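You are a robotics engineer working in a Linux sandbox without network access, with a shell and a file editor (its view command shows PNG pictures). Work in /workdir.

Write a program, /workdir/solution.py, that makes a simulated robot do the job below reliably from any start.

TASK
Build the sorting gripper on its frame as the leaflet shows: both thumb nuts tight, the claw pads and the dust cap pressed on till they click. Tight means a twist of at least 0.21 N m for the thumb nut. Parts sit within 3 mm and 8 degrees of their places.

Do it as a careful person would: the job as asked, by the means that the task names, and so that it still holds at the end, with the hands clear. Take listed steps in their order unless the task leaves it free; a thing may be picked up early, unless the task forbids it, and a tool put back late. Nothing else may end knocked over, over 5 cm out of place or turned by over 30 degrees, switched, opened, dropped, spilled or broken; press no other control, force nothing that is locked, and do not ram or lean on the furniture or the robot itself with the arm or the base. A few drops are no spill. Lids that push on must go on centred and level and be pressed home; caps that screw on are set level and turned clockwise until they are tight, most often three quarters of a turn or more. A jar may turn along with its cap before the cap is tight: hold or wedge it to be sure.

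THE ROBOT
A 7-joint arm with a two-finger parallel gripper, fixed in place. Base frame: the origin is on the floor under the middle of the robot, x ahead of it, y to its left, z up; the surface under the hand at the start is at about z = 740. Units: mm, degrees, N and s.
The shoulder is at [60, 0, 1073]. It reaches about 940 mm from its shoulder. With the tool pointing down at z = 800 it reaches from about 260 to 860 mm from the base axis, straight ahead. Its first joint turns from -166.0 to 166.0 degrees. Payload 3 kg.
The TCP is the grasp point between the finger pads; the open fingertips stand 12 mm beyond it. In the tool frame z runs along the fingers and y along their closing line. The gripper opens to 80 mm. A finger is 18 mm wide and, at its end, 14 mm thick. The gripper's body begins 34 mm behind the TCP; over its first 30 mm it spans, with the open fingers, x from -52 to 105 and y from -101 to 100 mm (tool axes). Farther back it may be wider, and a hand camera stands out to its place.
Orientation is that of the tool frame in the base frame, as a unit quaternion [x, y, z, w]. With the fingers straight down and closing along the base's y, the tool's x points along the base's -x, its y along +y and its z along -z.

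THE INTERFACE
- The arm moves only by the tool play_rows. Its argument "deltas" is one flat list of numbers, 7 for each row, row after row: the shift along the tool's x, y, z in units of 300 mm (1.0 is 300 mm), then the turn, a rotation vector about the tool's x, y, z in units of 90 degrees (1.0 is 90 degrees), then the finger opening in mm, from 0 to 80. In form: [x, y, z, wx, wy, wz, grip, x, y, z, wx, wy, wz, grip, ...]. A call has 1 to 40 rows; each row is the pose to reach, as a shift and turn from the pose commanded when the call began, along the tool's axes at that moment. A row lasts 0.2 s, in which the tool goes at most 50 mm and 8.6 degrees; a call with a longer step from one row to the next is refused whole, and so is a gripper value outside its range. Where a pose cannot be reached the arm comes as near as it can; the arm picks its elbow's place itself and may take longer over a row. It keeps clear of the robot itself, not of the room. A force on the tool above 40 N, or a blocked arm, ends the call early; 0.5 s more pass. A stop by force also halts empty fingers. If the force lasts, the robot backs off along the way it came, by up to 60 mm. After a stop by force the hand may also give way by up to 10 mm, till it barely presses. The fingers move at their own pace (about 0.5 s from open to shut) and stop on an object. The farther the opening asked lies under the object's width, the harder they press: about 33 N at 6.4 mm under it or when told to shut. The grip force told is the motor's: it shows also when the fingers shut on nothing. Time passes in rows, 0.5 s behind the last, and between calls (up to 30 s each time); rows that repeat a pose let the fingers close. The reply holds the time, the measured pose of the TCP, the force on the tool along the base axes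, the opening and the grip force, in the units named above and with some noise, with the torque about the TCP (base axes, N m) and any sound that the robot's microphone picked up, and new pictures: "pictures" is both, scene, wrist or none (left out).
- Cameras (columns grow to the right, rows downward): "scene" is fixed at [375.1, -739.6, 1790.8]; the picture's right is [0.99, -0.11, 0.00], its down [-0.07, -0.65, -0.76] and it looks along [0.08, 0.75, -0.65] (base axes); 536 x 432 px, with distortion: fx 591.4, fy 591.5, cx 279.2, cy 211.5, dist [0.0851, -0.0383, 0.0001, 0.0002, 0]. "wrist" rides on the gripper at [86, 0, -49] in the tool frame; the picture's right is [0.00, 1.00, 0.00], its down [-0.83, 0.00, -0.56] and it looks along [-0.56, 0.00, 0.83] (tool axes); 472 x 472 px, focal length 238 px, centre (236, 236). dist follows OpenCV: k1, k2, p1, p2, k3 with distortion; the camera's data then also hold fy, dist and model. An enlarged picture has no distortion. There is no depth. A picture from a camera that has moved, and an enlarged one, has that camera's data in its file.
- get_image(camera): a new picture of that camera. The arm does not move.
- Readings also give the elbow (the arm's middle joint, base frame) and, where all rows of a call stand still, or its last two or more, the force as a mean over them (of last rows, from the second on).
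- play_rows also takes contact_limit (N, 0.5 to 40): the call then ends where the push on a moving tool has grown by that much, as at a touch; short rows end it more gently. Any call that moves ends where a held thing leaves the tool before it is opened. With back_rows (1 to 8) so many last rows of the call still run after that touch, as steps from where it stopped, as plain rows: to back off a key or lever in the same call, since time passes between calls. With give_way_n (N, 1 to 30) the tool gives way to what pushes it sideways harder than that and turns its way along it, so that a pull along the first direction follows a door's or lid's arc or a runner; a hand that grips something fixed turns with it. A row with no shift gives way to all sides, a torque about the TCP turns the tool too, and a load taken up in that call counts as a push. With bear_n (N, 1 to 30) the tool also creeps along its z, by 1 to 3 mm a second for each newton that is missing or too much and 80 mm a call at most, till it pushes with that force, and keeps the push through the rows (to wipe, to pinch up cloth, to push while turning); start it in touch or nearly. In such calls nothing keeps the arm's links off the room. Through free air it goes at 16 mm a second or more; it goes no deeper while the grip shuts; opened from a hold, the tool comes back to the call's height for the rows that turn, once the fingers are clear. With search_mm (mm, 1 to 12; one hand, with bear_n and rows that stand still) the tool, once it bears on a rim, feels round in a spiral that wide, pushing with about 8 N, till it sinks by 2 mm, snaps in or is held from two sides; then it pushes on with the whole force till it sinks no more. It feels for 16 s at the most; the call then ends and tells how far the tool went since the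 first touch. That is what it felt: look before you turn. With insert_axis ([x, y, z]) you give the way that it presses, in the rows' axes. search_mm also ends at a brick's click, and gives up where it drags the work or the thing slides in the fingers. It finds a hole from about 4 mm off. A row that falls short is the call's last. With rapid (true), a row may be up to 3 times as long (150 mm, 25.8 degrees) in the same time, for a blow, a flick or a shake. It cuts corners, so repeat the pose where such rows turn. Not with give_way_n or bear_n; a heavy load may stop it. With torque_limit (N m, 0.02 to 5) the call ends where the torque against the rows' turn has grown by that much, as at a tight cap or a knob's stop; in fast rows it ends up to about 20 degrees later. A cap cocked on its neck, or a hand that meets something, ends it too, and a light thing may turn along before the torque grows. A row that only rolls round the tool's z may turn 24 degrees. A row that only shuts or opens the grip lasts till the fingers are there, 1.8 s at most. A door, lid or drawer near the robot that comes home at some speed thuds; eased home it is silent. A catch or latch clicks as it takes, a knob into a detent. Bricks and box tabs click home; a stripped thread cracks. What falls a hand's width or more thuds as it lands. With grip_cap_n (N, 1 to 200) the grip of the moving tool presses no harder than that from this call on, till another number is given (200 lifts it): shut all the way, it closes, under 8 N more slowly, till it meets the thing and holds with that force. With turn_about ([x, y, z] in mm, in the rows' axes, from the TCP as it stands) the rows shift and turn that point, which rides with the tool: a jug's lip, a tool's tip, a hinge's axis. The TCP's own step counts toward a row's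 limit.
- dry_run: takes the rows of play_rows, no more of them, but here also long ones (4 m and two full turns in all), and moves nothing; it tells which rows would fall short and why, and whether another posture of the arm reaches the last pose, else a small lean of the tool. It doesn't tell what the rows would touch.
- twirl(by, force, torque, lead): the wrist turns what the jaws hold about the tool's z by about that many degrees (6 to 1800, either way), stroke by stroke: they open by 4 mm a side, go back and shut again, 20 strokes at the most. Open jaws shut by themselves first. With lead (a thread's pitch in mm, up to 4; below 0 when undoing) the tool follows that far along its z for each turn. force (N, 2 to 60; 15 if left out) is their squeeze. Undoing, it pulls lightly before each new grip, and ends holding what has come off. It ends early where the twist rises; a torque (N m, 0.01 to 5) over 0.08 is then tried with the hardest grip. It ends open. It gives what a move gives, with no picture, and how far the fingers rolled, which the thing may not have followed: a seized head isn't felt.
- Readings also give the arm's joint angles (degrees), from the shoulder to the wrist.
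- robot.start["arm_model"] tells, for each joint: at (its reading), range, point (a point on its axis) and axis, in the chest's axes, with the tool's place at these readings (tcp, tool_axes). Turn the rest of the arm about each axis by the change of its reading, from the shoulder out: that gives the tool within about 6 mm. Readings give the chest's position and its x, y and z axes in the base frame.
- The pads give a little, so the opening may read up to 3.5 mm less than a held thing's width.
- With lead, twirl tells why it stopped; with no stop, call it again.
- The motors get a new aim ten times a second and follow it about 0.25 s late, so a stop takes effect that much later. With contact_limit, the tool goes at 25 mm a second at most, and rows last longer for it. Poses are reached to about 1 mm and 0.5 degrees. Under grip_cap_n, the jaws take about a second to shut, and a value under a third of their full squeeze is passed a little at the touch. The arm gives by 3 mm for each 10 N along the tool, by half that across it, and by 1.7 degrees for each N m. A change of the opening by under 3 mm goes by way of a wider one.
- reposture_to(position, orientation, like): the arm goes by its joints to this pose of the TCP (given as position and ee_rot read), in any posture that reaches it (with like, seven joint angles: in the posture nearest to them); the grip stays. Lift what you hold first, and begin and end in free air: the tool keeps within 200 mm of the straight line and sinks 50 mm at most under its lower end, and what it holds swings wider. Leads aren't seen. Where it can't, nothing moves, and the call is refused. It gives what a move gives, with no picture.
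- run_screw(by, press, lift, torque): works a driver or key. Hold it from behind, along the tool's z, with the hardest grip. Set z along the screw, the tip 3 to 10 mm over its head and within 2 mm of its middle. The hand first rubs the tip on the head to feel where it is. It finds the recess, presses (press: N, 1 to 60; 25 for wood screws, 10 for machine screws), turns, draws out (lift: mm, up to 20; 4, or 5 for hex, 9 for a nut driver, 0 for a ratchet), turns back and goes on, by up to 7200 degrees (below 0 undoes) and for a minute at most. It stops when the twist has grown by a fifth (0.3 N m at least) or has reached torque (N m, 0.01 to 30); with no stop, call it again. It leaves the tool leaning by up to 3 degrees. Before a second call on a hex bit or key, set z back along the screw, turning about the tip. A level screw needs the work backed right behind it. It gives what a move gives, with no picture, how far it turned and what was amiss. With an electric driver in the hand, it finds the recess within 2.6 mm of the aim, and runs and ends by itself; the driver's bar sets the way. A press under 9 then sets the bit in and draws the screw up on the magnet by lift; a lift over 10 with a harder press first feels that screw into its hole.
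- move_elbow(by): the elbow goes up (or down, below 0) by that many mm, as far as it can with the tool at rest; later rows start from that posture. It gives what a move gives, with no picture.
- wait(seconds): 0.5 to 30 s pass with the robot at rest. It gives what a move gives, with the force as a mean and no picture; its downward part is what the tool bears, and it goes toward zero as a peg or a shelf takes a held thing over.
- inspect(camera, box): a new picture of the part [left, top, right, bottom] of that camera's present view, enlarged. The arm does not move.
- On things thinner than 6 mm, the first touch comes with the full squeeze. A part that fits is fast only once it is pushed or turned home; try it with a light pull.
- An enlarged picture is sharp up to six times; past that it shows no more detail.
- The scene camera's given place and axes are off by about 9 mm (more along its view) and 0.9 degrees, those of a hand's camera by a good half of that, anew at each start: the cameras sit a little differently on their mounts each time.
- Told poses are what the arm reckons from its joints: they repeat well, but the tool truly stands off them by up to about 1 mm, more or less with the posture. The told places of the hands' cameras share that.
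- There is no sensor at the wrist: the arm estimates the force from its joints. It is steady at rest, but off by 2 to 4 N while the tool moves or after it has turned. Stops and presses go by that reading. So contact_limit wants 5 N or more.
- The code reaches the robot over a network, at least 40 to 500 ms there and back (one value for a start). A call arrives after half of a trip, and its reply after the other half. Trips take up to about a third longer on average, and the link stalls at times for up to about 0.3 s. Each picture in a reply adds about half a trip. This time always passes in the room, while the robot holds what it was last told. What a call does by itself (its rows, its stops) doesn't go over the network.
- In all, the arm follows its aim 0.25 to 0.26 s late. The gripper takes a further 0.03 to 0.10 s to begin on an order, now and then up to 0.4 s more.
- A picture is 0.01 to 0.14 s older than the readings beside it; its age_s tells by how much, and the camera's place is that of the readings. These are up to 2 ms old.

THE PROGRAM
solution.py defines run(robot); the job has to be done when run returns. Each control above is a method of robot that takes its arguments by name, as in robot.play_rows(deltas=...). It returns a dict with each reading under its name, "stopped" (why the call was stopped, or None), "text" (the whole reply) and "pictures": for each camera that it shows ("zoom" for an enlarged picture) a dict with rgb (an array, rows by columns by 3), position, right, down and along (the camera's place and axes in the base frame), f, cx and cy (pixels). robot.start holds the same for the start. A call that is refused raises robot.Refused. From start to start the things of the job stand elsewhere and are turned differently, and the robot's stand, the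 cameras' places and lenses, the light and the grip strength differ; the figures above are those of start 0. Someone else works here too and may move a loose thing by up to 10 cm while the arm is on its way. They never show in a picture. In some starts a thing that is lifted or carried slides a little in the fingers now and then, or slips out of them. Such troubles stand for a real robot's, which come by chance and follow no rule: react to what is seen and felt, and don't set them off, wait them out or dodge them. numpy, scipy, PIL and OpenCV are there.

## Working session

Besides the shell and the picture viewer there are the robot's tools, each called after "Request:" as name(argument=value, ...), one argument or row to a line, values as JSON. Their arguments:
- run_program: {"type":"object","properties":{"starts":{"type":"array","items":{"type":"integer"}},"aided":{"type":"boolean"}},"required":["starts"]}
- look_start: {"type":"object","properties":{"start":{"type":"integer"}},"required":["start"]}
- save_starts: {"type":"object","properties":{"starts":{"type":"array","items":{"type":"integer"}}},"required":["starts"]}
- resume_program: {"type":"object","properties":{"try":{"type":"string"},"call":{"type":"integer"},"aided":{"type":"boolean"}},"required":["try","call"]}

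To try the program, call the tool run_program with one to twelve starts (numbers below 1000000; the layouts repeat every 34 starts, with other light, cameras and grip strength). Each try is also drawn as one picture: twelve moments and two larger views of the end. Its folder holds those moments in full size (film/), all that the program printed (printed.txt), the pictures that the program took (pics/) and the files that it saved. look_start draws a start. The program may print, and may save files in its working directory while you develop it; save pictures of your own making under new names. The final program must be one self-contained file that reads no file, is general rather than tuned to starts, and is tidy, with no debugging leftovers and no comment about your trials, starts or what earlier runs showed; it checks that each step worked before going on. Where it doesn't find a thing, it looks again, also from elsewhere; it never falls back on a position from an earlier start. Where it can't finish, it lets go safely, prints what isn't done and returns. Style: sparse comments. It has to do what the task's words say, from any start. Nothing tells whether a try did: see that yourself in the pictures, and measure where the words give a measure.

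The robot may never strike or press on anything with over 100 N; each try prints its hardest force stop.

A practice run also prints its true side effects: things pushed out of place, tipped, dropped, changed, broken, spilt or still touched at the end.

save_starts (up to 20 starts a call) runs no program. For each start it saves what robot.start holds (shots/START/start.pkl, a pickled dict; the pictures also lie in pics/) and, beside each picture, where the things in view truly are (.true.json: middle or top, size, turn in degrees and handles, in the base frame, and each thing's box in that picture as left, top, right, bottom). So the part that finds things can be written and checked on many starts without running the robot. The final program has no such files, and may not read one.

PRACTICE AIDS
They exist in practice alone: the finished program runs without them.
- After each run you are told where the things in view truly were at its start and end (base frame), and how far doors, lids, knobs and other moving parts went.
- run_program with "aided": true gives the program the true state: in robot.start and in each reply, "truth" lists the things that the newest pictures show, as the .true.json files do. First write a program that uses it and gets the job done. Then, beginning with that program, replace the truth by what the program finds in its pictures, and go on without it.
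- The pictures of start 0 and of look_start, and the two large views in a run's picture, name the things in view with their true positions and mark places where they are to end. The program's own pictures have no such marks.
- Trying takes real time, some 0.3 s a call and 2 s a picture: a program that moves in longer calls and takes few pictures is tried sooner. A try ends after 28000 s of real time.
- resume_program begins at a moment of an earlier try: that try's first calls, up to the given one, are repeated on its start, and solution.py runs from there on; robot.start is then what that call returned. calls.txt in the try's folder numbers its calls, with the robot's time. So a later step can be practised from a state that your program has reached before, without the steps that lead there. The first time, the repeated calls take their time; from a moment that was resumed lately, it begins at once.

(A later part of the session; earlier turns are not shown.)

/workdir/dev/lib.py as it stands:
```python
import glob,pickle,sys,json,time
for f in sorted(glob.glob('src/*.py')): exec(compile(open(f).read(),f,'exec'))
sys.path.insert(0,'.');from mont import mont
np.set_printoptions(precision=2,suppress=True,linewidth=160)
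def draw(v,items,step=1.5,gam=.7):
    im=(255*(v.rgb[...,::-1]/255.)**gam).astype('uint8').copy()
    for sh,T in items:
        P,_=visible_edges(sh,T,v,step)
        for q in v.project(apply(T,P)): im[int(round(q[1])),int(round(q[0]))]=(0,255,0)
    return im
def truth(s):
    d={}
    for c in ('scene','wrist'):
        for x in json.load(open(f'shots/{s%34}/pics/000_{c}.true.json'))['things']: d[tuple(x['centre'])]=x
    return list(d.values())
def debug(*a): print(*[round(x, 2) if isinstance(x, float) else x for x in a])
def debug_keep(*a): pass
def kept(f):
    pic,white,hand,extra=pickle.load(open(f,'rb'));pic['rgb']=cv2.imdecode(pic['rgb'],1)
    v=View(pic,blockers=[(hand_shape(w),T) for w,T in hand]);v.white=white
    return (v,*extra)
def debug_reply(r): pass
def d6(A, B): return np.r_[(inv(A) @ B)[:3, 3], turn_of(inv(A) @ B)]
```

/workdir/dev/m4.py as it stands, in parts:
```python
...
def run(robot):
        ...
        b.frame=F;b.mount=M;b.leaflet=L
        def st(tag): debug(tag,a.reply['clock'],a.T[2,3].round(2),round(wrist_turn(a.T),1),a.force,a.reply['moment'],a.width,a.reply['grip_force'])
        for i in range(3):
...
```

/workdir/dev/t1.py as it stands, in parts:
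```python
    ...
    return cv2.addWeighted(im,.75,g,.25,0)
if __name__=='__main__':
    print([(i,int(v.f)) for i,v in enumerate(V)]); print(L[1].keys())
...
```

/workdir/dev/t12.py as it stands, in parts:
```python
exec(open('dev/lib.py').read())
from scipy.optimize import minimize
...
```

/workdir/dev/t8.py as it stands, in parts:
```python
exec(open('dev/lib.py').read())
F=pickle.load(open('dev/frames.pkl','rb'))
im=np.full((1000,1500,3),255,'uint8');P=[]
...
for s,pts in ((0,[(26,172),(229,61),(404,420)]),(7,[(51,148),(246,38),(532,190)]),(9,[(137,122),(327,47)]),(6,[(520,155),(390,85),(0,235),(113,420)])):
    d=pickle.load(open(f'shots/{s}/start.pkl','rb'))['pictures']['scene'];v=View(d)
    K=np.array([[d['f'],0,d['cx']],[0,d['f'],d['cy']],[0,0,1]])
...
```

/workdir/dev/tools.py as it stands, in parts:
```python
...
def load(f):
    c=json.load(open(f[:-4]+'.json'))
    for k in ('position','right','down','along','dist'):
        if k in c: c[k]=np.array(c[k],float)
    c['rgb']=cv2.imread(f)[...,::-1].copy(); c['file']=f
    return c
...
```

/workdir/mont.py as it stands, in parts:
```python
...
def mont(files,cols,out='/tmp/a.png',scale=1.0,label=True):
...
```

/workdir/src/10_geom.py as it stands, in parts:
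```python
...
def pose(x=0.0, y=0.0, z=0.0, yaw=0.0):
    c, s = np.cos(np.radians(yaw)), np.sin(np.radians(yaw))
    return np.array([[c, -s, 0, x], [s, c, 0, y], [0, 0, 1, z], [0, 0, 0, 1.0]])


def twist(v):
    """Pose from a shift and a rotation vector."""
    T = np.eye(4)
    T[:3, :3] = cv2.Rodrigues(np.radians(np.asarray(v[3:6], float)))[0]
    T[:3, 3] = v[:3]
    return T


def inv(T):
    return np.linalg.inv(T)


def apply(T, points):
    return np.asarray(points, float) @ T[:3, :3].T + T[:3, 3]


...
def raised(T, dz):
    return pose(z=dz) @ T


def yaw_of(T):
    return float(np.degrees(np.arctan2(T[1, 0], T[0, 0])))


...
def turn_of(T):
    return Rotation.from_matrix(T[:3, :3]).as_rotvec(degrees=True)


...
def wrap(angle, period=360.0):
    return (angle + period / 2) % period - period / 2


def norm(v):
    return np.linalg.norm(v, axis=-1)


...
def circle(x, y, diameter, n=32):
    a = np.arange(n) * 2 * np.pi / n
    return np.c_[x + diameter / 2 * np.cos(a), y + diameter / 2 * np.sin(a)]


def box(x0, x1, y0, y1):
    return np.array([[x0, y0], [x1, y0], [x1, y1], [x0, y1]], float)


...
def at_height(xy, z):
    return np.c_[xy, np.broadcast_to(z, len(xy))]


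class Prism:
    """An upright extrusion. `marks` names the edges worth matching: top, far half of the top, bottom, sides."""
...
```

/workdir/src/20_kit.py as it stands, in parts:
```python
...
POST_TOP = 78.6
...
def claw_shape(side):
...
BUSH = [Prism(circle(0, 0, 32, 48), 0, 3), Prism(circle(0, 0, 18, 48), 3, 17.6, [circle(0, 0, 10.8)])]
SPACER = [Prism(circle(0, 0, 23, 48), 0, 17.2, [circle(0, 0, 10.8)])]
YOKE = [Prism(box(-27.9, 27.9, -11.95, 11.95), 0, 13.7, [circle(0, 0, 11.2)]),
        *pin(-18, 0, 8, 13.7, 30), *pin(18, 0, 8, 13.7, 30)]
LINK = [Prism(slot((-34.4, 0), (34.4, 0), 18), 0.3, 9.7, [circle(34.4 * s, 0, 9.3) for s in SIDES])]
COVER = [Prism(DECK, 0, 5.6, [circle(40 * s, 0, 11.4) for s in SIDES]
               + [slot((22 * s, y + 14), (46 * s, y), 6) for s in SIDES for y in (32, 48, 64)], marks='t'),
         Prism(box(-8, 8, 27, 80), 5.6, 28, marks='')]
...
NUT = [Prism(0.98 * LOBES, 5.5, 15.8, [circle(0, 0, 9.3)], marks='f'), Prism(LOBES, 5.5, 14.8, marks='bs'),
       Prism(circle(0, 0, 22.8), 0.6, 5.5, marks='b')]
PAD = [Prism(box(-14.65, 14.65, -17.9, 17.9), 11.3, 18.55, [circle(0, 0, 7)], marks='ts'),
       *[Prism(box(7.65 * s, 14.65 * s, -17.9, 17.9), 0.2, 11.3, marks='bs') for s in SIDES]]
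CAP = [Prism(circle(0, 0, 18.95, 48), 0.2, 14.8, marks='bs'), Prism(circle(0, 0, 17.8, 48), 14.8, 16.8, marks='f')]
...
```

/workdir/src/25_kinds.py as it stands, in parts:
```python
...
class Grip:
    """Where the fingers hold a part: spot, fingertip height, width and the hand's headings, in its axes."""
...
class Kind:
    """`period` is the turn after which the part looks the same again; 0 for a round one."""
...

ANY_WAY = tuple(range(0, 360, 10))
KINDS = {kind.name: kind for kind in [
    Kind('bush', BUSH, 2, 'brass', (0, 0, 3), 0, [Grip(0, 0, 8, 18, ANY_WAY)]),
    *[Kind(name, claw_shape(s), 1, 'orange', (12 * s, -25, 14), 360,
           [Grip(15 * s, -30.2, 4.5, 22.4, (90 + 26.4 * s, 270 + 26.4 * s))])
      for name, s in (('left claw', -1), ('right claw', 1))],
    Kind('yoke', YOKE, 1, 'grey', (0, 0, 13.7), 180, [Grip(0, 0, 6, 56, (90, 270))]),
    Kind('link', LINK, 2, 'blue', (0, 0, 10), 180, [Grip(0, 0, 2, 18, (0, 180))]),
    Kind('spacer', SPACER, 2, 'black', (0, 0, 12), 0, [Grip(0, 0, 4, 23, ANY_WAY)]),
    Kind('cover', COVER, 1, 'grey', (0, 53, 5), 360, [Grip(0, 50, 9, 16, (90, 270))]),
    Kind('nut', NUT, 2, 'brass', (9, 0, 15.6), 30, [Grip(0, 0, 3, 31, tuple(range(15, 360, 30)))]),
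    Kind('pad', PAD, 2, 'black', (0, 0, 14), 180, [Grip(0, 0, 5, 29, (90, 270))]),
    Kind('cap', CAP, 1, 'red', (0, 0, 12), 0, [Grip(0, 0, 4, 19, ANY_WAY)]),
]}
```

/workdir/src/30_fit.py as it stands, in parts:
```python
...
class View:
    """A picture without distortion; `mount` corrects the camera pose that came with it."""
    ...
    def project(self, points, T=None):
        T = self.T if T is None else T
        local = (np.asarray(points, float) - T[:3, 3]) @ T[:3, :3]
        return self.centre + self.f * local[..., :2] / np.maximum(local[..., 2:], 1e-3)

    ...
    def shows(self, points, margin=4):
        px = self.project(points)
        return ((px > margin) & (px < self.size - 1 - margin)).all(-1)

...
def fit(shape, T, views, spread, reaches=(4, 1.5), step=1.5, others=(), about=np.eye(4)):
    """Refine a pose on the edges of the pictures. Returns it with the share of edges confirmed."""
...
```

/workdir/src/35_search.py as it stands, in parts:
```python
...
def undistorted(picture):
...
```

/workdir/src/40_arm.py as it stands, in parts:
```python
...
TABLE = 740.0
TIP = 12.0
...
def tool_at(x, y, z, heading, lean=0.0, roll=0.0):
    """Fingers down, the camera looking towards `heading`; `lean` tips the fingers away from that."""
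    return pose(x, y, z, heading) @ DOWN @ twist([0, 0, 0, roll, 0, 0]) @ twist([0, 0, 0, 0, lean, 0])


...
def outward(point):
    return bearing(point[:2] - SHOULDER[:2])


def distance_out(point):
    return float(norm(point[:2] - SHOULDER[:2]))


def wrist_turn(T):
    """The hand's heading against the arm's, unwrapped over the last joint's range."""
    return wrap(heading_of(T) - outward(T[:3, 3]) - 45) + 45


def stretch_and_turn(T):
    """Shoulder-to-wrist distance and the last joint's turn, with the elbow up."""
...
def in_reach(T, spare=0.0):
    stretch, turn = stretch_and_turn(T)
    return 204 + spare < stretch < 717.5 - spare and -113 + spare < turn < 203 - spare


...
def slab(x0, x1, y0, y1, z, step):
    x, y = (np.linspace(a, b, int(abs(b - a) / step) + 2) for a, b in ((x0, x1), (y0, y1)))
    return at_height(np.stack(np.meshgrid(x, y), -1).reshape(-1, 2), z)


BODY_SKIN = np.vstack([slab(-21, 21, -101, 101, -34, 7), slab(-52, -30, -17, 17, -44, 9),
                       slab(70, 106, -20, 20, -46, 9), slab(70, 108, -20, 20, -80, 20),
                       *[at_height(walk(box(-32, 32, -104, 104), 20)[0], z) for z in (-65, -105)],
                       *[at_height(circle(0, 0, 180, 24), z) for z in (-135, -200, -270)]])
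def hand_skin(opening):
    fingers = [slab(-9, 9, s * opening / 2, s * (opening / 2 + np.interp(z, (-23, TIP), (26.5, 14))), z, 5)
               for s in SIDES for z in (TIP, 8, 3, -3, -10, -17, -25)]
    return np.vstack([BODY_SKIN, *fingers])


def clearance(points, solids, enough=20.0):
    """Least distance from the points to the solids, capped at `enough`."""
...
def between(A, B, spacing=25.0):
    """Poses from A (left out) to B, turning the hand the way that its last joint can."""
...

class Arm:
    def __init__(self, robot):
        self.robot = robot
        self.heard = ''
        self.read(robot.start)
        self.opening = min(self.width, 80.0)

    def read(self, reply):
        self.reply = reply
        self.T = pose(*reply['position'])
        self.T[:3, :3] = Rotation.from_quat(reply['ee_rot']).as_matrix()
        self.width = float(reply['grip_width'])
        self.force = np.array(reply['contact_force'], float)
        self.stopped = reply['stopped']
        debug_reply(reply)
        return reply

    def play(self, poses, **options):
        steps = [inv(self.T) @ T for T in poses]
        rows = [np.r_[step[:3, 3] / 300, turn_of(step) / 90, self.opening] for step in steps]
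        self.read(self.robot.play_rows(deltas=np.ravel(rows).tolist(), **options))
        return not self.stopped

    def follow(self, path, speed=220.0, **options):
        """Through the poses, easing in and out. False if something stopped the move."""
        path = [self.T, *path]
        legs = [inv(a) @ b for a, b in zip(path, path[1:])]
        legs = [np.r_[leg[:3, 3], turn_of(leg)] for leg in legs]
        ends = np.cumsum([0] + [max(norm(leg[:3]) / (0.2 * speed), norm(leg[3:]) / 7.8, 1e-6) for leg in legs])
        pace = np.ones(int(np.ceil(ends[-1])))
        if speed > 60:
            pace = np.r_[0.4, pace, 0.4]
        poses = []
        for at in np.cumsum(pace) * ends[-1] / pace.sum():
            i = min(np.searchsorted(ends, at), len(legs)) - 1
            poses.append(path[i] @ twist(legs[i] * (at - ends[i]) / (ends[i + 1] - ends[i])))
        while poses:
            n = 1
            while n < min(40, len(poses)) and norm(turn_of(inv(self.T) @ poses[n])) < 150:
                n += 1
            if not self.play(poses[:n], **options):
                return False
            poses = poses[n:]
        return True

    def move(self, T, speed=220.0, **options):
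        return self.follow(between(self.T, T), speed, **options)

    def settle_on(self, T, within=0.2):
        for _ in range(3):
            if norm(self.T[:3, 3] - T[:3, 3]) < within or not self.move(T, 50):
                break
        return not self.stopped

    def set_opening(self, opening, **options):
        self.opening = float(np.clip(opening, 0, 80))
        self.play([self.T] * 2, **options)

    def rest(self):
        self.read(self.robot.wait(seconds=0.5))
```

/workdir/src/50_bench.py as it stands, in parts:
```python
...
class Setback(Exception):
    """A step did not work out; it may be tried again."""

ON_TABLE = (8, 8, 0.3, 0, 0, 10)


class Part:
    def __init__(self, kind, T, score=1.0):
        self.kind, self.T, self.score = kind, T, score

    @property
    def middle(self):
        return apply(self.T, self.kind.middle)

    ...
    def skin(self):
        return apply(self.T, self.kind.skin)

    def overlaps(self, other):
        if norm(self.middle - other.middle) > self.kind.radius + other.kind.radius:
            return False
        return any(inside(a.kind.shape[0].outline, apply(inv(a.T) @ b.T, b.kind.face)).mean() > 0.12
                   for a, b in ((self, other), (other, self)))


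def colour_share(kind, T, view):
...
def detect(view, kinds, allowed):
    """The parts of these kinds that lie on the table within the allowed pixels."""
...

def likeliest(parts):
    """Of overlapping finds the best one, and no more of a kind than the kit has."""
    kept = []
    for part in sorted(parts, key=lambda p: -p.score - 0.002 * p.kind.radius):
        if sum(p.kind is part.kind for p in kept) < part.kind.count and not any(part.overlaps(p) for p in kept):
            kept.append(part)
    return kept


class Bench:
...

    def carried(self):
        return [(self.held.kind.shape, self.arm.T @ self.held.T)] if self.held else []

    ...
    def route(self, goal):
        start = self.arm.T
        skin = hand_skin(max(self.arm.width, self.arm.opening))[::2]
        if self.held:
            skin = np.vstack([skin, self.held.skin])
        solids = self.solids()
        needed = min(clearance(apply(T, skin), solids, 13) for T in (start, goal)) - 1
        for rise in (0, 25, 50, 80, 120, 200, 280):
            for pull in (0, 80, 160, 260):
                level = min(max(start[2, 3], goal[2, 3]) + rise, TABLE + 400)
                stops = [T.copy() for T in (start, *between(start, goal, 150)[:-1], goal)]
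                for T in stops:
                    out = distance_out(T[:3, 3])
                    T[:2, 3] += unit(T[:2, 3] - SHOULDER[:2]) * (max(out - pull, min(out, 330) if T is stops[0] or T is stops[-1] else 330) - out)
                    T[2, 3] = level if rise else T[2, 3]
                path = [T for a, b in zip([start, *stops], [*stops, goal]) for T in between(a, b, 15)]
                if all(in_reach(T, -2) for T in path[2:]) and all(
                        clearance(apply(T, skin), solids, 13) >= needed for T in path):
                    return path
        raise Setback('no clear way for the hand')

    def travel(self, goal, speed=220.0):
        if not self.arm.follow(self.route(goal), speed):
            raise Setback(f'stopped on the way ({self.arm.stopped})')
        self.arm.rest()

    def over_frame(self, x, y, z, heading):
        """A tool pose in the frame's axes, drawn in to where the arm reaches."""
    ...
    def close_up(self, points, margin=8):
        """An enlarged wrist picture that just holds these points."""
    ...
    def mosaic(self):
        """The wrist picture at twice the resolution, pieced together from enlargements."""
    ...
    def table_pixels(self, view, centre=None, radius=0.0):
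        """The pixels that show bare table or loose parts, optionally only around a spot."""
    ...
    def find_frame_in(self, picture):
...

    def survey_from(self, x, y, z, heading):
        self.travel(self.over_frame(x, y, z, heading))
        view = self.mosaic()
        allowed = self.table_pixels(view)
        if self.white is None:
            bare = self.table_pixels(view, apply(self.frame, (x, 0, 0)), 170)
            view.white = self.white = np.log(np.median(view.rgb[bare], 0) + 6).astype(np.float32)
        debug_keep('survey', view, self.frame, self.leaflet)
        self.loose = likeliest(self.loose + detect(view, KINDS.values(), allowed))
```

```bash
cd /workdir && python3 - <<'E'
s=open('src/25_kinds.py').read()
a=s.index('ANY_WAY =')
s=s[:a]+'''ANY_WAY = tuple(range(0, 360, 10))
KINDS = {kind.name: kind for kind in [
    Kind('bush', BUSH, 2, 'brass', (0, 0, 3), 0, [Grip(0, 0, 8, 18, ANY_WAY)]),
    *[Kind(name, claw_shape(s), 1, 'orange', (12 * s, -25, 14), 360,
           [Grip(14.1 * s, -30.6, 4.5, 24, (90 + 28.6 * s, 270 + 28.6 * s)), Grip(0, -116, 4.5, 14, (90, 270))])
      for name, s in (('left claw', -1), ('right claw', 1))],
    Kind('yoke', YOKE, 1, 'grey', (0, 0, 13.7), 180, [Grip(0, 0, 7, 56, (90, 270)), Grip(0, 0, 5, 24, (0, 180))]),
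    Kind('link', LINK, 2, 'blue', (0, 0, 10), 180, [Grip(x, 0, 2.5, 18, (0, 180)) for x in (0, -18, 18)]),
    Kind('spacer', SPACER, 2, 'black', (0, 0, 12), 0, [Grip(0, 0, 4, 23, ANY_WAY)]),
    Kind('cover', COVER, 1, 'grey', (0, 53, 5), 360, [Grip(0, y, 9, 16, (90, 270)) for y in (50, 36, 70)]),
    Kind('nut', NUT, 2, 'brass', (9, 0, 15.8), 30, [Grip(0, 0, 3, 31, tuple(range(15, 360, 30)))]),
    Kind('pad', PAD, 2, 'black', (0, 0, 14), 180, [Grip(0, 0, 5, 29, (90, 270)), Grip(0, 0, 5, 36, (0, 180))]),
    Kind('cap', CAP, 1, 'red', (0, 0, 12), 0, [Grip(0, 0, 4, 19, ANY_WAY)]),
]}


class Step:
    """A part's seat on the frame, and the height from which pins and posts are in its way."""

    def __init__(self, name, kind, seat, entry):
        self.name, self.kind, self.seat, self.drop = name, KINDS[kind], seat, entry - seat[2, 3]


PAIR = (('left', -1), ('right', 1))
STEPS = [
    *[Step(f'{side} bush', 'bush', pose(40 * s, 0, 25.4), POST_TOP) for side, s in PAIR],
    *[Step(f'{side} claw', f'{side} claw', pose(40 * s, 0, 28.5), POST_TOP) for side, s in PAIR],
    Step('yoke', 'yoke', pose(0, 85, 28.6), 42),
    *[Step(f'{side} link', 'link', pose(44 * s, 62.5, 42.4, -40.87 * s), 58.6) for side, s in PAIR],
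    *[Step(f'{side} spacer', 'spacer', pose(40 * s, 0, 43.3), POST_TOP) for side, s in PAIR],
    Step('cover', 'cover', pose(0, 0, 60.6), POST_TOP),
    *[Step(f'{side} nut', 'nut', pose(40 * s, 0, 66.3), POST_TOP) for side, s in PAIR],
    Step('cap', 'cap', pose(0, 162, 65.7), 76.6),
    *[Step(f'{side} pad', 'pad', pose(40 * s, -128, 30.5), 47.5) for side, s in PAIR],
]
'''
open('src/25_kinds.py','w').write(s)

s=open('src/40_arm.py').read()
a=s.index('class Arm:')
s=s[:a]+'''class Arm:
    def __init__(self, robot):
        self.robot = robot
        self.heard = ''
        self.read(robot.start)
        self.opening = min(self.width, 80.0)

    def read(self, reply):
        self.reply = reply
        self.T = pose(*reply['position'])
        self.T[:3, :3] = Rotation.from_quat(reply['ee_rot']).as_matrix()
        self.width = float(reply['grip_width'])
        self.torque = float(reply['moment'][2])
        self.stopped = reply['stopped']
        self.heard += str(reply.get('heard') or '')
        debug_reply(reply)

    @property
    def height(self):
        return self.T[2, 3]

    def play(self, poses, openings=None, **options):
        steps = [inv(self.T) @ T for T in poses]
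        openings = openings or [self.opening] * len(poses)
        rows = [np.r_[step[:3, 3] / 300, turn_of(step) / 90, opening] for step, opening in zip(steps, openings)]
        self.opening = openings[-1]
        self.read(self.robot.play_rows(deltas=np.ravel(rows).tolist(), **options))
        return not self.stopped

    def follow(self, path, speed=220.0, **options):
        """Through the poses, easing in and out. False if something stopped the move."""
        path = [self.T, *path]
        legs = [inv(a) @ b for a, b in zip(path, path[1:])]
        legs = [np.r_[leg[:3, 3], turn_of(leg)] for leg in legs]
        ends = np.cumsum([0] + [max(norm(leg[:3]) / (0.2 * speed), norm(leg[3:]) / 7.8, 1e-6) for leg in legs])
        pace = np.ones(int(np.ceil(ends[-1])))
        if speed > 60:
            pace = np.r_[0.4, pace, 0.4]
        poses = []
        for at in np.cumsum(pace) * ends[-1] / pace.sum():
            i = min(np.searchsorted(ends, at), len(legs)) - 1
            poses.append(path[i] @ twist(legs[i] * (at - ends[i]) / (ends[i + 1] - ends[i])))
        while poses:
            n = 1
            while n < min(40, len(poses)) and norm(turn_of(inv(self.T) @ poses[n])) < 160:
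                n += 1
            if not self.play(poses[:n], **options):
                return False
            poses = poses[n:]
        return True

    def move(self, T, speed=220.0, **options):
        return self.follow(between(self.T, T), speed, **options)

    def lower(self, T, limit, speed=25.0):
        """Down to T or to a touch. Returns the height that is left."""
        self.move(T, speed, contact_limit=limit)
        for _ in range(3):
            before = self.height
            if not self.stopped or before - T[2, 3] < 2:
                break
            self.move(raised(self.T, T[2, 3] - before), speed, contact_limit=limit)
            if before - self.height < 1:
                break
        return self.height - T[2, 3]

    def bear(self, newtons, poses=None, **options):
        self.play(poses or [self.T] * 5, bear_n=newtons, insert_axis=(-self.T[2, :3]).tolist(), **options)

    def set_opening(self, opening):
        self.play([self.T] * 2, [float(np.clip(opening, 0, 80))] * 2)

    def rest(self):
        self.read(self.robot.wait(seconds=0.5))
'''
open('src/40_arm.py','w').write(s)

s=open('src/50_bench.py').read()
s=s.replace('''ON_TABLE = (8, 8, 0.3, 0, 0, 10)
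''','''ON_TABLE = (8, 8, 0, 0, 0, 10)
TABLE_TOP = [Prism(box(-700, 700, -230, 600), -40, 0)]
''')
s=s.replace('''def likeliest(parts):
    """Of overlapping finds the best one, and no more of a kind than the kit has."""
    kept = []
    for part in sorted(parts, key=lambda p: -p.score - 0.002 * p.kind.radius):
        if sum(p.kind is part.kind for p in kept) < part.kind.count and not any(part.overlaps(p) for p in kept):
            kept.append(part)
    return kept
''','''def likeliest(parts, used):
    """Of overlapping finds the best one, and no more of a kind than the kit has left."""
    kept = []
    for part in sorted(parts, key=lambda p: -p.score - 0.002 * p.kind.radius):
        known = sum(p.kind is part.kind for p in [*used, *kept])
        if known < part.kind.count and not any(part.overlaps(p) for p in kept):
            kept.append(part)
    return kept
''')
s=s.replace('''    def carried(self):''','''    def obstacles(self, but=None):
        return [(TABLE_TOP, self.frame), *self.solids(but)]

    def carried(self):''')
s=s.replace('''        solids = self.solids()
        needed''','''        solids = self.obstacles()
        needed''')
a=s.index('    def survey_from')
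s=s[:a]+'''    def survey_from(self, x, y, z, heading):
        self.arm.opening = 80.0
        self.travel(self.over_frame(x, y, z, heading))
        view = self.mosaic()
        allowed = self.table_pixels(view)
        if self.white is None:
            bare = self.table_pixels(view, apply(self.frame, (x, 0, 0)), 170)
            view.white = self.white = np.log(np.median(view.rgb[bare], 0) + 6).astype(np.float32)
        debug_keep('survey', view, self.frame, self.leaflet)
        for part in self.loose:
            if view.shows(part.middle) and allowed[tuple(view.project(part.middle).astype(int)[::-1])]:
                part.score = min(part.score, 0.5)
        used = list(self.fitted.values())
        kinds = [kind for kind in KINDS.values() if sum(p.kind is kind for p in used) < kind.count]
        self.loose = likeliest(self.loose + detect(view, kinds, allowed), used)
        debug('survey', [(p.kind.name, round(p.score, 2)) for p in self.loose if p.score < 0.6], len(self.loose))
'''
s=s.replace('''        self.kind, self.T, self.score = kind, T, score
''','''        self.kind, self.T, self.score = kind, T, score
        self.grip = None
''')
open('src/50_bench.py','w').write(s)
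E
cat > src/60_handle.py <<'E'


# ---------------------------------------------------------------- picking up and setting down

class Lost(Setback):
    """A part is no longer where it was, or no longer in the hand."""

    def __init__(self, why, spot):
        super().__init__(why)
        self.spot = spot


class Grasp:
    """A tool pose `G` in a part's axes, and how far the fingers open around the part."""

    def __init__(self, grip, heading, lean=0.0, gap=14.0):
        a = np.radians(lean)
        self.grip, self.lean, self.opening = grip, lean, grip.width + gap
        self.G = tool_at(grip.x, grip.y, grip.tip + TIP * np.cos(a) + 9 * abs(np.sin(a)), heading, lean)


RELEASE_GAP = 8.0
LEANS = (0, 12, -12, 20, -20, 27, -27, 34, -34, 41, -41)
STATIONS = [(340, -95, 330, 90), (-320, -95, 330, 90), (300, 60, 260, 30), (-300, 60, 260, 150),
            (200, -120, 240, 20), (-200, -120, 240, 160), (0, 40, 240, 90)]


class Handler(Bench):
    def room_for_hand(self, T, opening, but=None):
        if not in_reach(T, 2):
            return -1.0
        if apply(T, BODY_SKIN)[:, 2].min() < TABLE + 7:
            return 0.0
        return clearance(apply(T, hand_skin(opening)), self.solids(but), 8)

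    def seat_for(self, step, seat, G, width):
        """Of the seat's equivalent turns the handiest for this grasp, with its cost; None if none will do."""
        handiest = 110 if step.kind.name == 'nut' else wrist_turn(self.frame @ tool_at(*step.seat[:3, 3], 90))
        turns = [seat @ pose(yaw=a) for a in np.arange(0, 360, step.kind.period or 5)]
        for S in sorted(turns, key=lambda S: abs(wrist_turn(S @ G) - handiest))[:12]:
            if self.room_for_hand(S @ G, width + RELEASE_GAP) > 0.8:
                return S, abs(wrist_turn(S @ G) - handiest) / 30
        return None

    def fitting_grasp(self, part, step):
        """The best upright grasp with which the part can go straight onto its seat."""
        for grip in part.kind.grips[:1]:
            options = []
            for grasp in (Grasp(grip, heading, 0, gap) for heading in grip.headings for gap in (14, 7)):
                T = part.T @ grasp.G
                room = self.room_for_hand(T, grasp.opening, part)
                if room > 1.5:
                    options.append((abs(wrist_turn(T) - 20) / 60 - room - grasp.opening / 2, grasp))
            options = sorted(options, key=lambda o: o[0])[:4]
            seats = [self.seat_for(step, self.frame @ step.seat, grasp.G, grip.width) for _, grasp in options]
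            options = [(cost + seat[1], grasp) for (cost, grasp), seat in zip(options, seats) if seat]
            if options:
                return min(options, key=lambda o: o[0])[1]
        return None

    def fetching_grasps(self, part):
        """Any grasps at all that reach the part, the most upright first."""
        for lean in LEANS:
            for grip in part.kind.grips:
                grasps = [Grasp(grip, heading, lean) for heading in grip.headings]
                for grasp in sorted(grasps, key=lambda g: abs(stretch_and_turn(part.T @ g.G)[0] - 480)):
                    if self.room_for_hand(part.T @ grasp.G, grasp.opening, part) > 2:
                        yield grasp
                        if len(grasps) > 2:
                            break

    def free_place(self, part, G, opening, step):
        """The nearest clear place on the table from which the part can be taken to its seat."""
        here, solids = part.middle, self.solids(part)
        spots = apply(self.frame, slab(-480, 480, -150, 180, 0, 22))
        turns = (0, 25, -25, 50, -50, 90, -90, 135, -135)
        options = sorted((norm((s - here)[:2]) + abs(t), *s, t) for s in spots if 320 < distance_out(s) < 760 for t in turns)
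        for _, *spot, turn in options:
            placed = Part(part.kind, pose(*spot, yaw_of(part.T) + turn) @ pose(*-part.kind.middle[:2]))
            if (in_reach(placed.T @ G, 5) and apply(inv(self.frame), placed.skin)[:, 1].min() > -185
                    and clearance(np.vstack([placed.skin[::2], placed.middle]), solids, 16) >= 16
                    and not any(placed.overlaps(p) for p in self.loose if p is not part)
                    and self.room_for_hand(placed.T @ G, opening, part) > 4):
                kept, part.T = part.T, placed.T
                grasp = self.fitting_grasp(part, step)
                part.T = kept
                if grasp:
                    return placed.T
        return None

    def find(self, step, last_seen=None):
        stations = list(STATIONS)
        if last_seen is not None:
            x, y, _ = apply(inv(self.frame), last_seen)
            self.survey_from(x, min(y - 60, 120), 260, 90)
        while not any(p.kind is step.kind for p in self.loose):
            if not stations:
                raise Setback('it was not found')
            self.survey_from(*stations.pop(0))
        seat = (self.frame @ step.seat)[:3, 3]
        return min((p for p in self.loose if p.kind is step.kind), key=lambda p: norm(p.middle - seat))

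    def pick(self, part, grasp):
        arm, kind = self.arm, part.kind
        arm.opening = grasp.opening
        self.travel(raised(part.T @ grasp.G, 45 + 0.4 * kind.radius))
        view = self.close_up(part.skin, 12)
        T, score = fit(kind.shape, part.T, [view], ON_TABLE, (5, 2, 1), kind.step, self.solids(part))
        debug('table', score, colour_share(kind, T, view), d6(part.T, T))
        debug_keep('table', view, kind.name, T)
        if score < 0.58:
            self.loose.remove(part)
            raise Lost('it is not where it was', part.middle)
        part.T = T if kind.period else pose(*T[:3, 3], yaw_of(part.T))
        goal = part.T @ grasp.G
        if not arm.move(raised(goal, 32)) or arm.lower(raised(goal, 5), 10) > 2 or arm.lower(goal, 10) > 2:
            arm.move(raised(arm.T, 50))
            raise Lost('the fingers met something beside it', part.middle)
        arm.set_opening(0)
        debug('grip', arm.width, arm.reply['grip_force'], d6(goal, arm.T))
        if abs(arm.width - grasp.grip.width + 1) > 3:
            arm.set_opening(grasp.opening)
            arm.move(raised(arm.T, 50))
            self.loose.remove(part)
            raise Lost('the fingers missed it', part.middle)
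        x, _, z = (inv(arm.T) @ goal)[:3, 3]
        self.loose.remove(part)
        self.held = Part(kind, pose(x, 0, z) @ inv(grasp.G))
        self.held.grip = grasp.grip
        arm.move(raised(arm.T, 40), 100)
        self.check_held()

    def check_held(self):
        if self.arm.width < self.held.grip.width - 7:
            spot, self.held = self.arm.T[:3, 3].copy(), None
            raise Lost('it slipped out of the fingers', spot)

    def carry(self, goal):
        arrived = self.arm.follow(self.route(goal), 150)
        why = self.arm.stopped
        self.arm.rest()
        self.check_held()
        if not arrived:
            raise Setback(f'stopped on the way ({why})')

    def look_in_hand(self):
        """Measures how the part sits in the fingers. Returns how far it has slid, in mm."""
        held, kind = self.held, self.held.kind
        view = self.close_up(apply(self.arm.T, held.skin), 16)
        tool, solids = self.arm.T, self.solids()

        def match(x, z, pitch, turning):
            T = tool @ twist([x, 0, z, 0, pitch, 0]) @ held.T
            return fit(kind.shape, T, [view], (3, 0.5, 3, 0.3, turning, 0.7), (4, 2, 1), kind.step, solids, inv(held.T))

        T, score = match(0, 0, 0, 0)
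        slides = [(0, 0, 0), (0, 5, 0), *[(0, 0, p) for p in (7, -7, 15, -15, 25, -25)], (5, 3, 0), (-5, 0, 0), (0, 10, 0)]
        for slide in slides:
            other, better = match(*slide, 4)
            if better > score + (0.04 if kind.radius < 30 else 0):
                T, score = other, better
            if score > 0.74:
                break
        debug('hand', score, d6(tool, T @ inv(held.T)), self.arm.width)
        debug_keep('hand', view, kind.name, T, tool, inv(held.T))
        if score < 0.5:
            raise Setback('it is not seen clearly in the fingers')
        before, held.T = held.skin, inv(tool) @ T
        return float(norm(held.skin - before).max())

    def let_go(self):
        self.arm.set_opening(self.held.grip.width + RELEASE_GAP)
        part, self.held = Part(self.held.kind, self.arm.T @ self.held.T), None
        return part

    def put_down(self, step, place=None):
        arm, held = self.arm, self.held
        if place is None:
            place = self.free_place(Part(held.kind, arm.T @ held.T), inv(held.T), held.grip.width + RELEASE_GAP, step)
        if place is None:
            raise Setback('there is no room to set it down')
        self.carry(raised(place @ inv(held.T), 40))
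        if arm.lower(raised(place @ inv(held.T), -1), 7) > 15:
            arm.move(raised(arm.T, 20))
            self.loose.append(Part(held.kind, place, 0.0))
            raise Setback('something lies where it was to be set down')
        self.let_go()
        self.loose.append(Part(held.kind, place))
        arm.move(raised(arm.T, 45), 100)

    def take(self, step, last_seen=None):
        """Ends with a part for this step in the hand, held so that it can be fitted."""
        part = self.find(step, last_seen)
        grasp = self.fitting_grasp(part, step)
        if not grasp:
            for grasp in self.fetching_grasps(part):
                place = self.free_place(part, grasp.G, grasp.opening, step)
                if place is not None:
                    break
            else:
                raise Lost('the hand cannot get at it', part.middle)
            debug('fetch', grasp.lean, distance_out(part.middle), d6(part.T, place))
            self.pick(part, grasp)
            self.put_down(step, place)
            part = self.loose[-1]
            grasp = self.fitting_grasp(part, step)
        self.pick(part, grasp)
E
cat > dev/t13.py <<'E'
exec(open('dev/lib.py').read())
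FR=pickle.load(open('dev/frames.pkl','rb'))
class R: pass
def bench(s,cls=None):
    r=R();r.start=pickle.load(open(f'shots/{s}/start.pkl','rb'))
    b=(cls or Handler)(r);b.frame,b.leaflet=FR[s][:2]
    for x in truth(s):
        for k in KINDS.values():
            if x['name'].endswith(k.name) or x['name'].startswith(k.name): b.loose.append(Part(k,pose(*x['centre'][:2],TABLE,x['yaw'])@pose(*-k.middle[:2])))
    return b
if __name__=='__main__':
  for s in map(int,sys.argv[1:]) if sys.argv[1:] else range(34):
    b=bench(s);out=[];t0=time.time();n=len(b.loose)
    b.arm.T=b.over_frame(-320,-95,330,90)
    def go(T,tag):
        try: b.route(T)
        except Setback: out.append('NOROUTE '+tag)
        b.arm.T=T
    for st in STEPS:
        c=[p for p in b.loose if p.kind is st.kind]
        if c:
            p=c[0];g=b.fitting_grasp(p,st)
            if not g:
                for g in b.fetching_grasps(p):
                    pl=b.free_place(p,g.G,g.opening,st)
                    if pl is not None:
                        out.append(f'{st.name} r{distance_out(p.middle):.0f} lean{g.lean} grip{st.kind.grips.index(g.grip)} mv{norm(d6(p.T,pl)[:3]):.0f}/{d6(p.T,pl)[5]:.0f}')
                        b.arm.opening=b.arm.width=g.opening
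                        go(raised(p.T@g.G,45+.4*p.kind.radius),'f');b.loose.remove(p);b.held=Part(p.kind,inv(g.G));b.arm.T=raised(p.T@g.G,40);go(raised(pl@g.G,40),'c');b.held=None;b.loose.append(p)
                        p.T=pl;g=b.fitting_grasp(p,st);break
                else: out.append(f'FAIL {st.name} r{distance_out(p.middle):.0f} yaw-out {wrap(yaw_of(p.T)-outward(p.middle)):.0f}');g=None
            if g:
                b.arm.opening=b.arm.width=g.opening
                go(raised(p.T@g.G,45+.4*p.kind.radius),'p '+st.name)
            b.loose.remove(p)
            if g:
                S,c=b.seat_for(st,b.frame@st.seat,g.G,g.grip.width)
                if c>3: out.append(f'({st.name} rev)')
                b.held=Part(p.kind,inv(g.G));b.arm.T=raised(p.T@g.G,40);go(raised(S@g.G,st.drop+12),'s '+st.name);b.held=None
        b.fitted[st.name]=Part(st.kind,b.frame@st.seat)
    print(s,n,round(time.time()-t0),out)
E
time python3 dev/t13.py
```

```text
0 15 8 []
1 15 7 ['(right claw rev)', 'left link r716 lean0 grip2 mv37/0', '(cover rev)']
2 15 10 ['cover r883 lean27 grip1 mv127/-0', 'right pad r779 lean0 grip1 mv30/0']
3 15 9 []
4 15 9 []
5 15 13 ['left bush r806 lean12 grip0 mv109/0', 'cover r804 lean12 grip0 mv48/0', 'left nut r810 lean12 grip0 mv53/0', 'right nut r816 lean12 grip0 mv82/0']
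6 15 10 ['left bush r857 lean34 grip0 mv100/0', 'yoke r711 lean20 grip1 mv126/0', 'cover r826 lean12 grip2 mv74/0']
7 15 10 ['right link r798 lean12 grip0 mv56/0', 'FAIL right spacer r740 yaw-out -137']
8 15 7 ['(cover rev)']
9 15 8 ['right link r833 lean20 grip2 mv75/-0', 'cover r818 lean20 grip0 mv63/0']
10 15 9 ['right spacer r813 lean12 grip0 mv64/0']
11 15 8 ['(right claw rev)', 'cover r821 lean-12 grip2 mv66/-0', '(cover rev)']
12 15 8 ['left bush r815 lean12 grip0 mv62/-0', 'cover r802 lean0 grip1 mv52/0']
13 15 9 []
14 15 9 ['left link r804 lean0 grip1 mv62/0']
15 15 9 ['right claw r535 lean0 grip0 mv24/25', 'cap r805 lean-12 grip0 mv50/-0']
16 15 9 ['right link r753 lean0 grip2 mv34/-0', 'cover r810 lean-12 grip0 mv56/0', 'left pad r799 lean12 grip1 mv44/-0']
17 15 9 ['cover r840 lean12 grip1 mv95/0']
18 15 7 ['right claw r484 lean0 grip0 mv20/25', 'yoke r789 lean-12 grip0 mv86/0']
19 15 8 ['cover r853 lean-27 grip2 mv99/0', '(cover rev)']
20 15 8 ['left bush r805 lean12 grip0 mv50/0']
21 15 7 ['FAIL right pad r368 yaw-out 156']
22 15 7 []
23 15 7 ['right bush r835 lean-20 grip0 mv116/-0', '(left claw rev)']
24 15 7 ['left bush r855 lean27 grip0 mv105/-0', 'left link r803 lean0 grip2 mv56/0', 'FAIL cover r880 yaw-out -163']
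25 15 8 ['right claw r437 lean0 grip0 mv13/-25']
26 15 9 ['yoke r610 lean0 grip1 mv21/0', 'right nut r755 lean-20 grip0 mv125/0']
27 15 9 ['left bush r875 lean34 grip0 mv143/-0', '(cover rev)']
28 15 7 ['cover r811 lean-12 grip0 mv65/-0', '(cover rev)']
29 15 7 ['cover r882 lean27 grip1 mv134/-0']
30 15 8 []
31 15 6 ['left bush r805 lean-12 grip0 mv97/0', 'FAIL left link r790 yaw-out 108', 'left spacer r800 lean12 grip0 mv52/0', 'FAIL cover r879 yaw-out 148']
32 14 8 ['FAIL left link r186 yaw-out -91', '(cover rev)', 'cap r188 lean27 grip0 mv137/-0', 'NOROUTE s right pad']
33 15 9 []
real	4m44.094s
user	4m43.906s
sys	0m0.096s
```

```bash
cd /workdir && cat > dev/t14.py <<'E'
__name__='x'
exec(open('dev/t13.py').read())
ims=[]
for s in map(int,sys.argv[1:]):
    b=bench(s);im=np.full((480,660,3),255,'uint8');Fi=inv(b.frame)
    P=lambda p:(np.array([330,260])+apply(Fi,p)[...,:2]*[.52,-.52]).astype('int32')
    for sh,T in b.solids():
        for pr in sh: cv2.polylines(im,[P(apply(T,at_height(pr.outline,pr.z1)))],True,(0,0,0))
    for r in (260,800): cv2.polylines(im,[P(at_height(circle(60,0,2*r,90),740))],True,(0,0,255))
    cv2.putText(im,str(s),(5,20),0,.7,(255,0,0));ims.append(im)
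mont(ims,2)
E
python3 dev/t14.py 7 21 24 31 32 6
```

```text
(no output)
```

View /tmp/a.png

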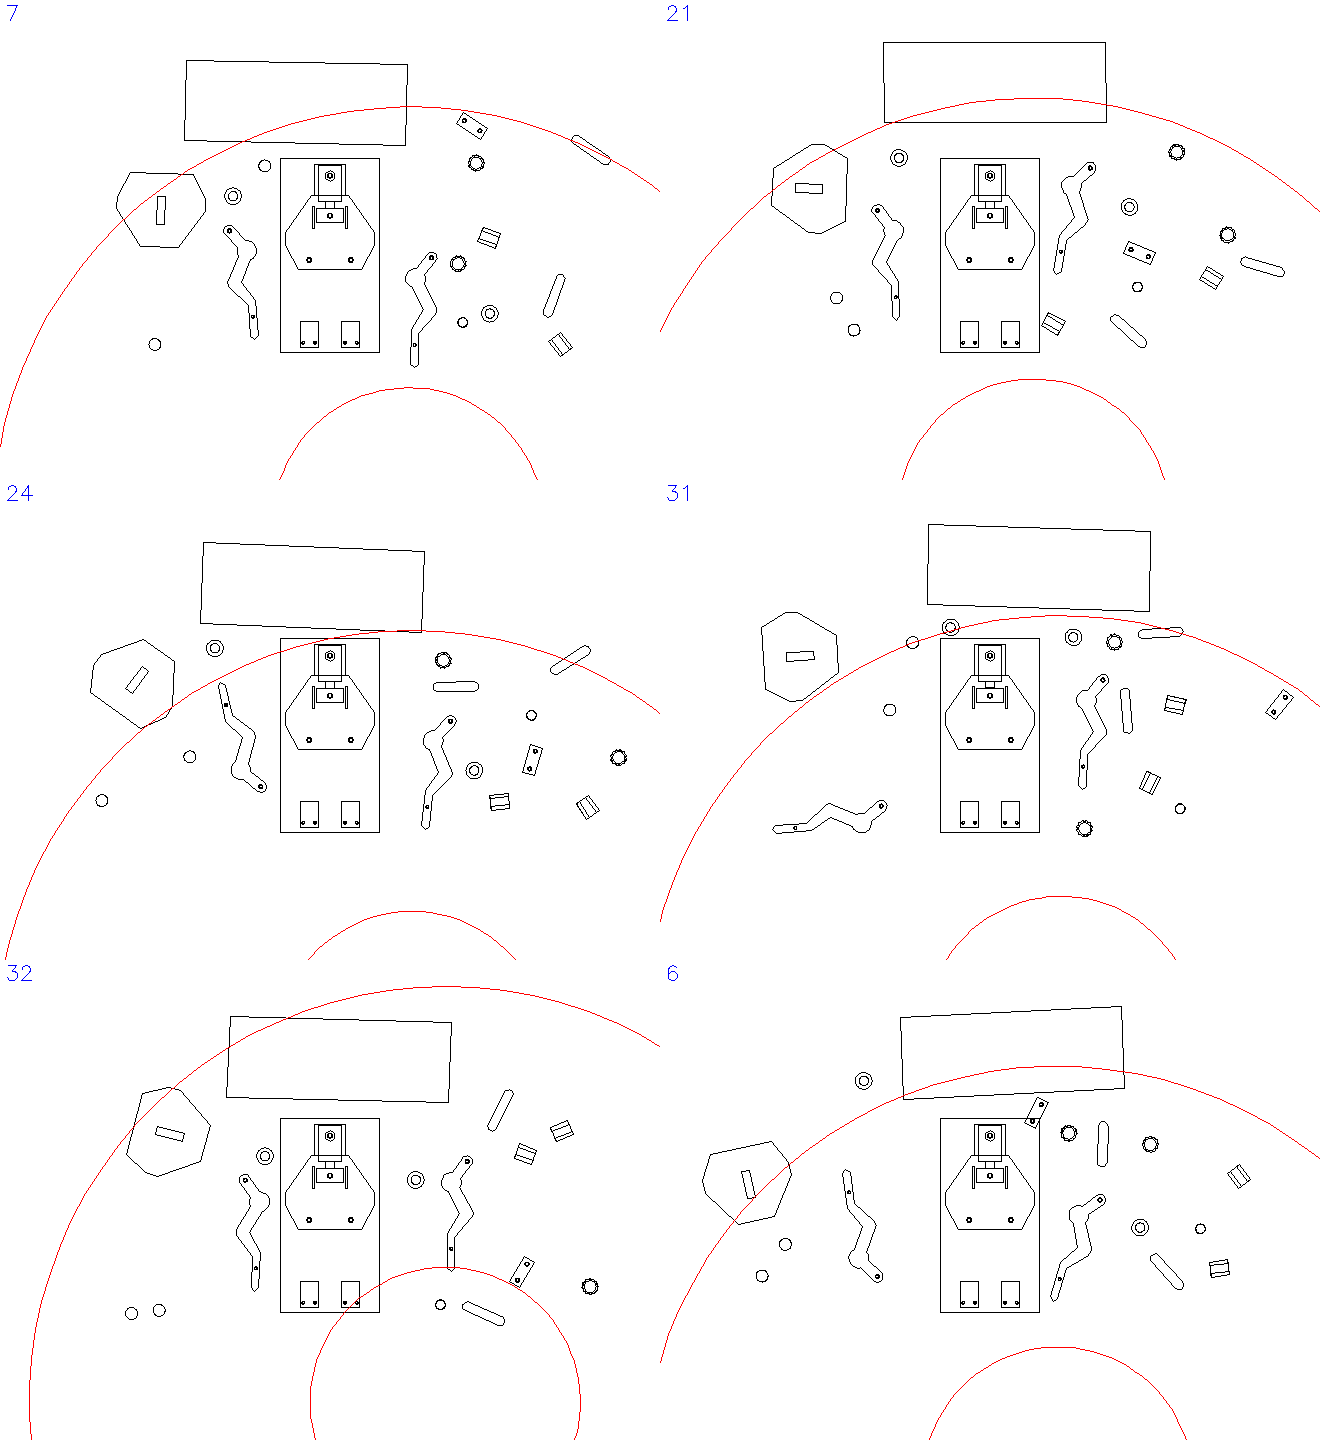

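```bash
cd /workdir && cat > dev/t15.py <<'E'
__name__='x'
exec(open('dev/t13.py').read())
from scipy.optimize import least_squares
out={}
for s in range(34):
    b=bench(s);pic=b.robot.start['pictures']['scene'];v=View(undistorted(pic))
    K=np.array([[pic['f'],0,pic['cx']],[0,pic.get('fy',pic['f']),pic['cy']],[0,0,1.]]);D=np.array(pic.get('dist',[0]*5),float)
    items=[]
    for x in json.load(open(f'shots/{s}/pics/000_scene.true.json'))['things']:
        for p in b.loose:
            if norm(p.middle[:2]-x['centre'][:2])<1: items.append((p.skin,np.array(x['box'],float)))
    def res(x):
        C=inv(v.T@twist(x));r=[]
        for P,bx in items:
            q=cv2.projectPoints(apply(C,P),np.zeros(3),np.zeros(3),K,D)[0][:,0]
            r+=list((q.min(0)+q.max(0))/2-(bx[:2]+bx[2:])/2)
        return np.r_[r,x/np.array([9,9,15,.9,.9,.9])*.3]
    r=least_squares(res,np.zeros(6),loss='soft_l1',f_scale=.4,diff_step=None,x_scale=[1,1,1,.05,.05,.05])
    C=v.T@twist(r.x)
    pic2={**pic,'position':C[:3,3],'right':C[:3,0],'down':C[:3,1],'along':C[:3,2]}
    F0=b.frame;b.find_frame_in(pic2);out[s]=(b.frame,b.leaflet)
    if s in(22,1,6,7,21,32): print(s,np.median(abs(r.fun)).round(2),F0[:2,3],b.frame[:2,3],yaw_of(b.frame))
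pickle.dump(out,open('dev/frames2.pkl','wb'))
E
python3 dev/t15.py && sed -i 's/frames.pkl/frames2.pkl/' dev/t13.py && python3 - <<'E'
s=open('src/25_kinds.py').read()
s=s.replace("for x in (0, -18, 18)]","for x in (0, -18, 18, -31, 31)]")
s=s.replace("360, [Grip(0, y, 9, 16, (90, 270)) for y in (50, 36, 70)]),","360,\n         [*[Grip(0, y, 9, 16, (90, 270)) for y in (50, 36, 70)], Grip(0, 53.5, 9, 53, (0, 180))]),")
open('src/25_kinds.py','w').write(s)
E
(python3 dev/t13.py $(seq 0 16) > /tmp/o1 & python3 dev/t13.py $(seq 17 33) > /tmp/o2; wait; cat /tmp/o1 /tmp/o2 | grep -v "\[\]")
cat > dev/t16.py <<'E'
exec(open('dev/lib.py').read())
g=[kept(f) for f in sorted(glob.glob('runs/013_start22/k*over.pkl'))]
views=[x[0] for x in g];T,sc=fit(COVER,g[-1][2],views,(3,3,1,0,0,3),(3,1.5,1),1.5)
sh=[Prism(box(-8,8,27,80),5.6,28)]
mont([draw(v,[(sh,T)],.7)[200:470,130:340] for v in views],6,scale=1.15)
E
python3 dev/t16.py
```

```text
1 0.13 [553.73 161.64] [553.45 146.63] -89.96389922160661
6 0.16 [566.93 119.15] [606.66 146.79] -90.07382611776403
7 0.13 [565.86 149.94] [554.07 149.32] -89.92133439044797
21 0.12 [549.85  78.22] [554.87  99.48] -89.89155227606727
22 0.15 [536.13 151.28] [553.84 150.3 ] -89.95117116939295
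32 0.2 [410.65 222.7 ] [405.02 198.38] -90.22410689963684
Still running in the background as job /tmp/bash_jobs.1000/924a3d77d98b (pid 2493).
```

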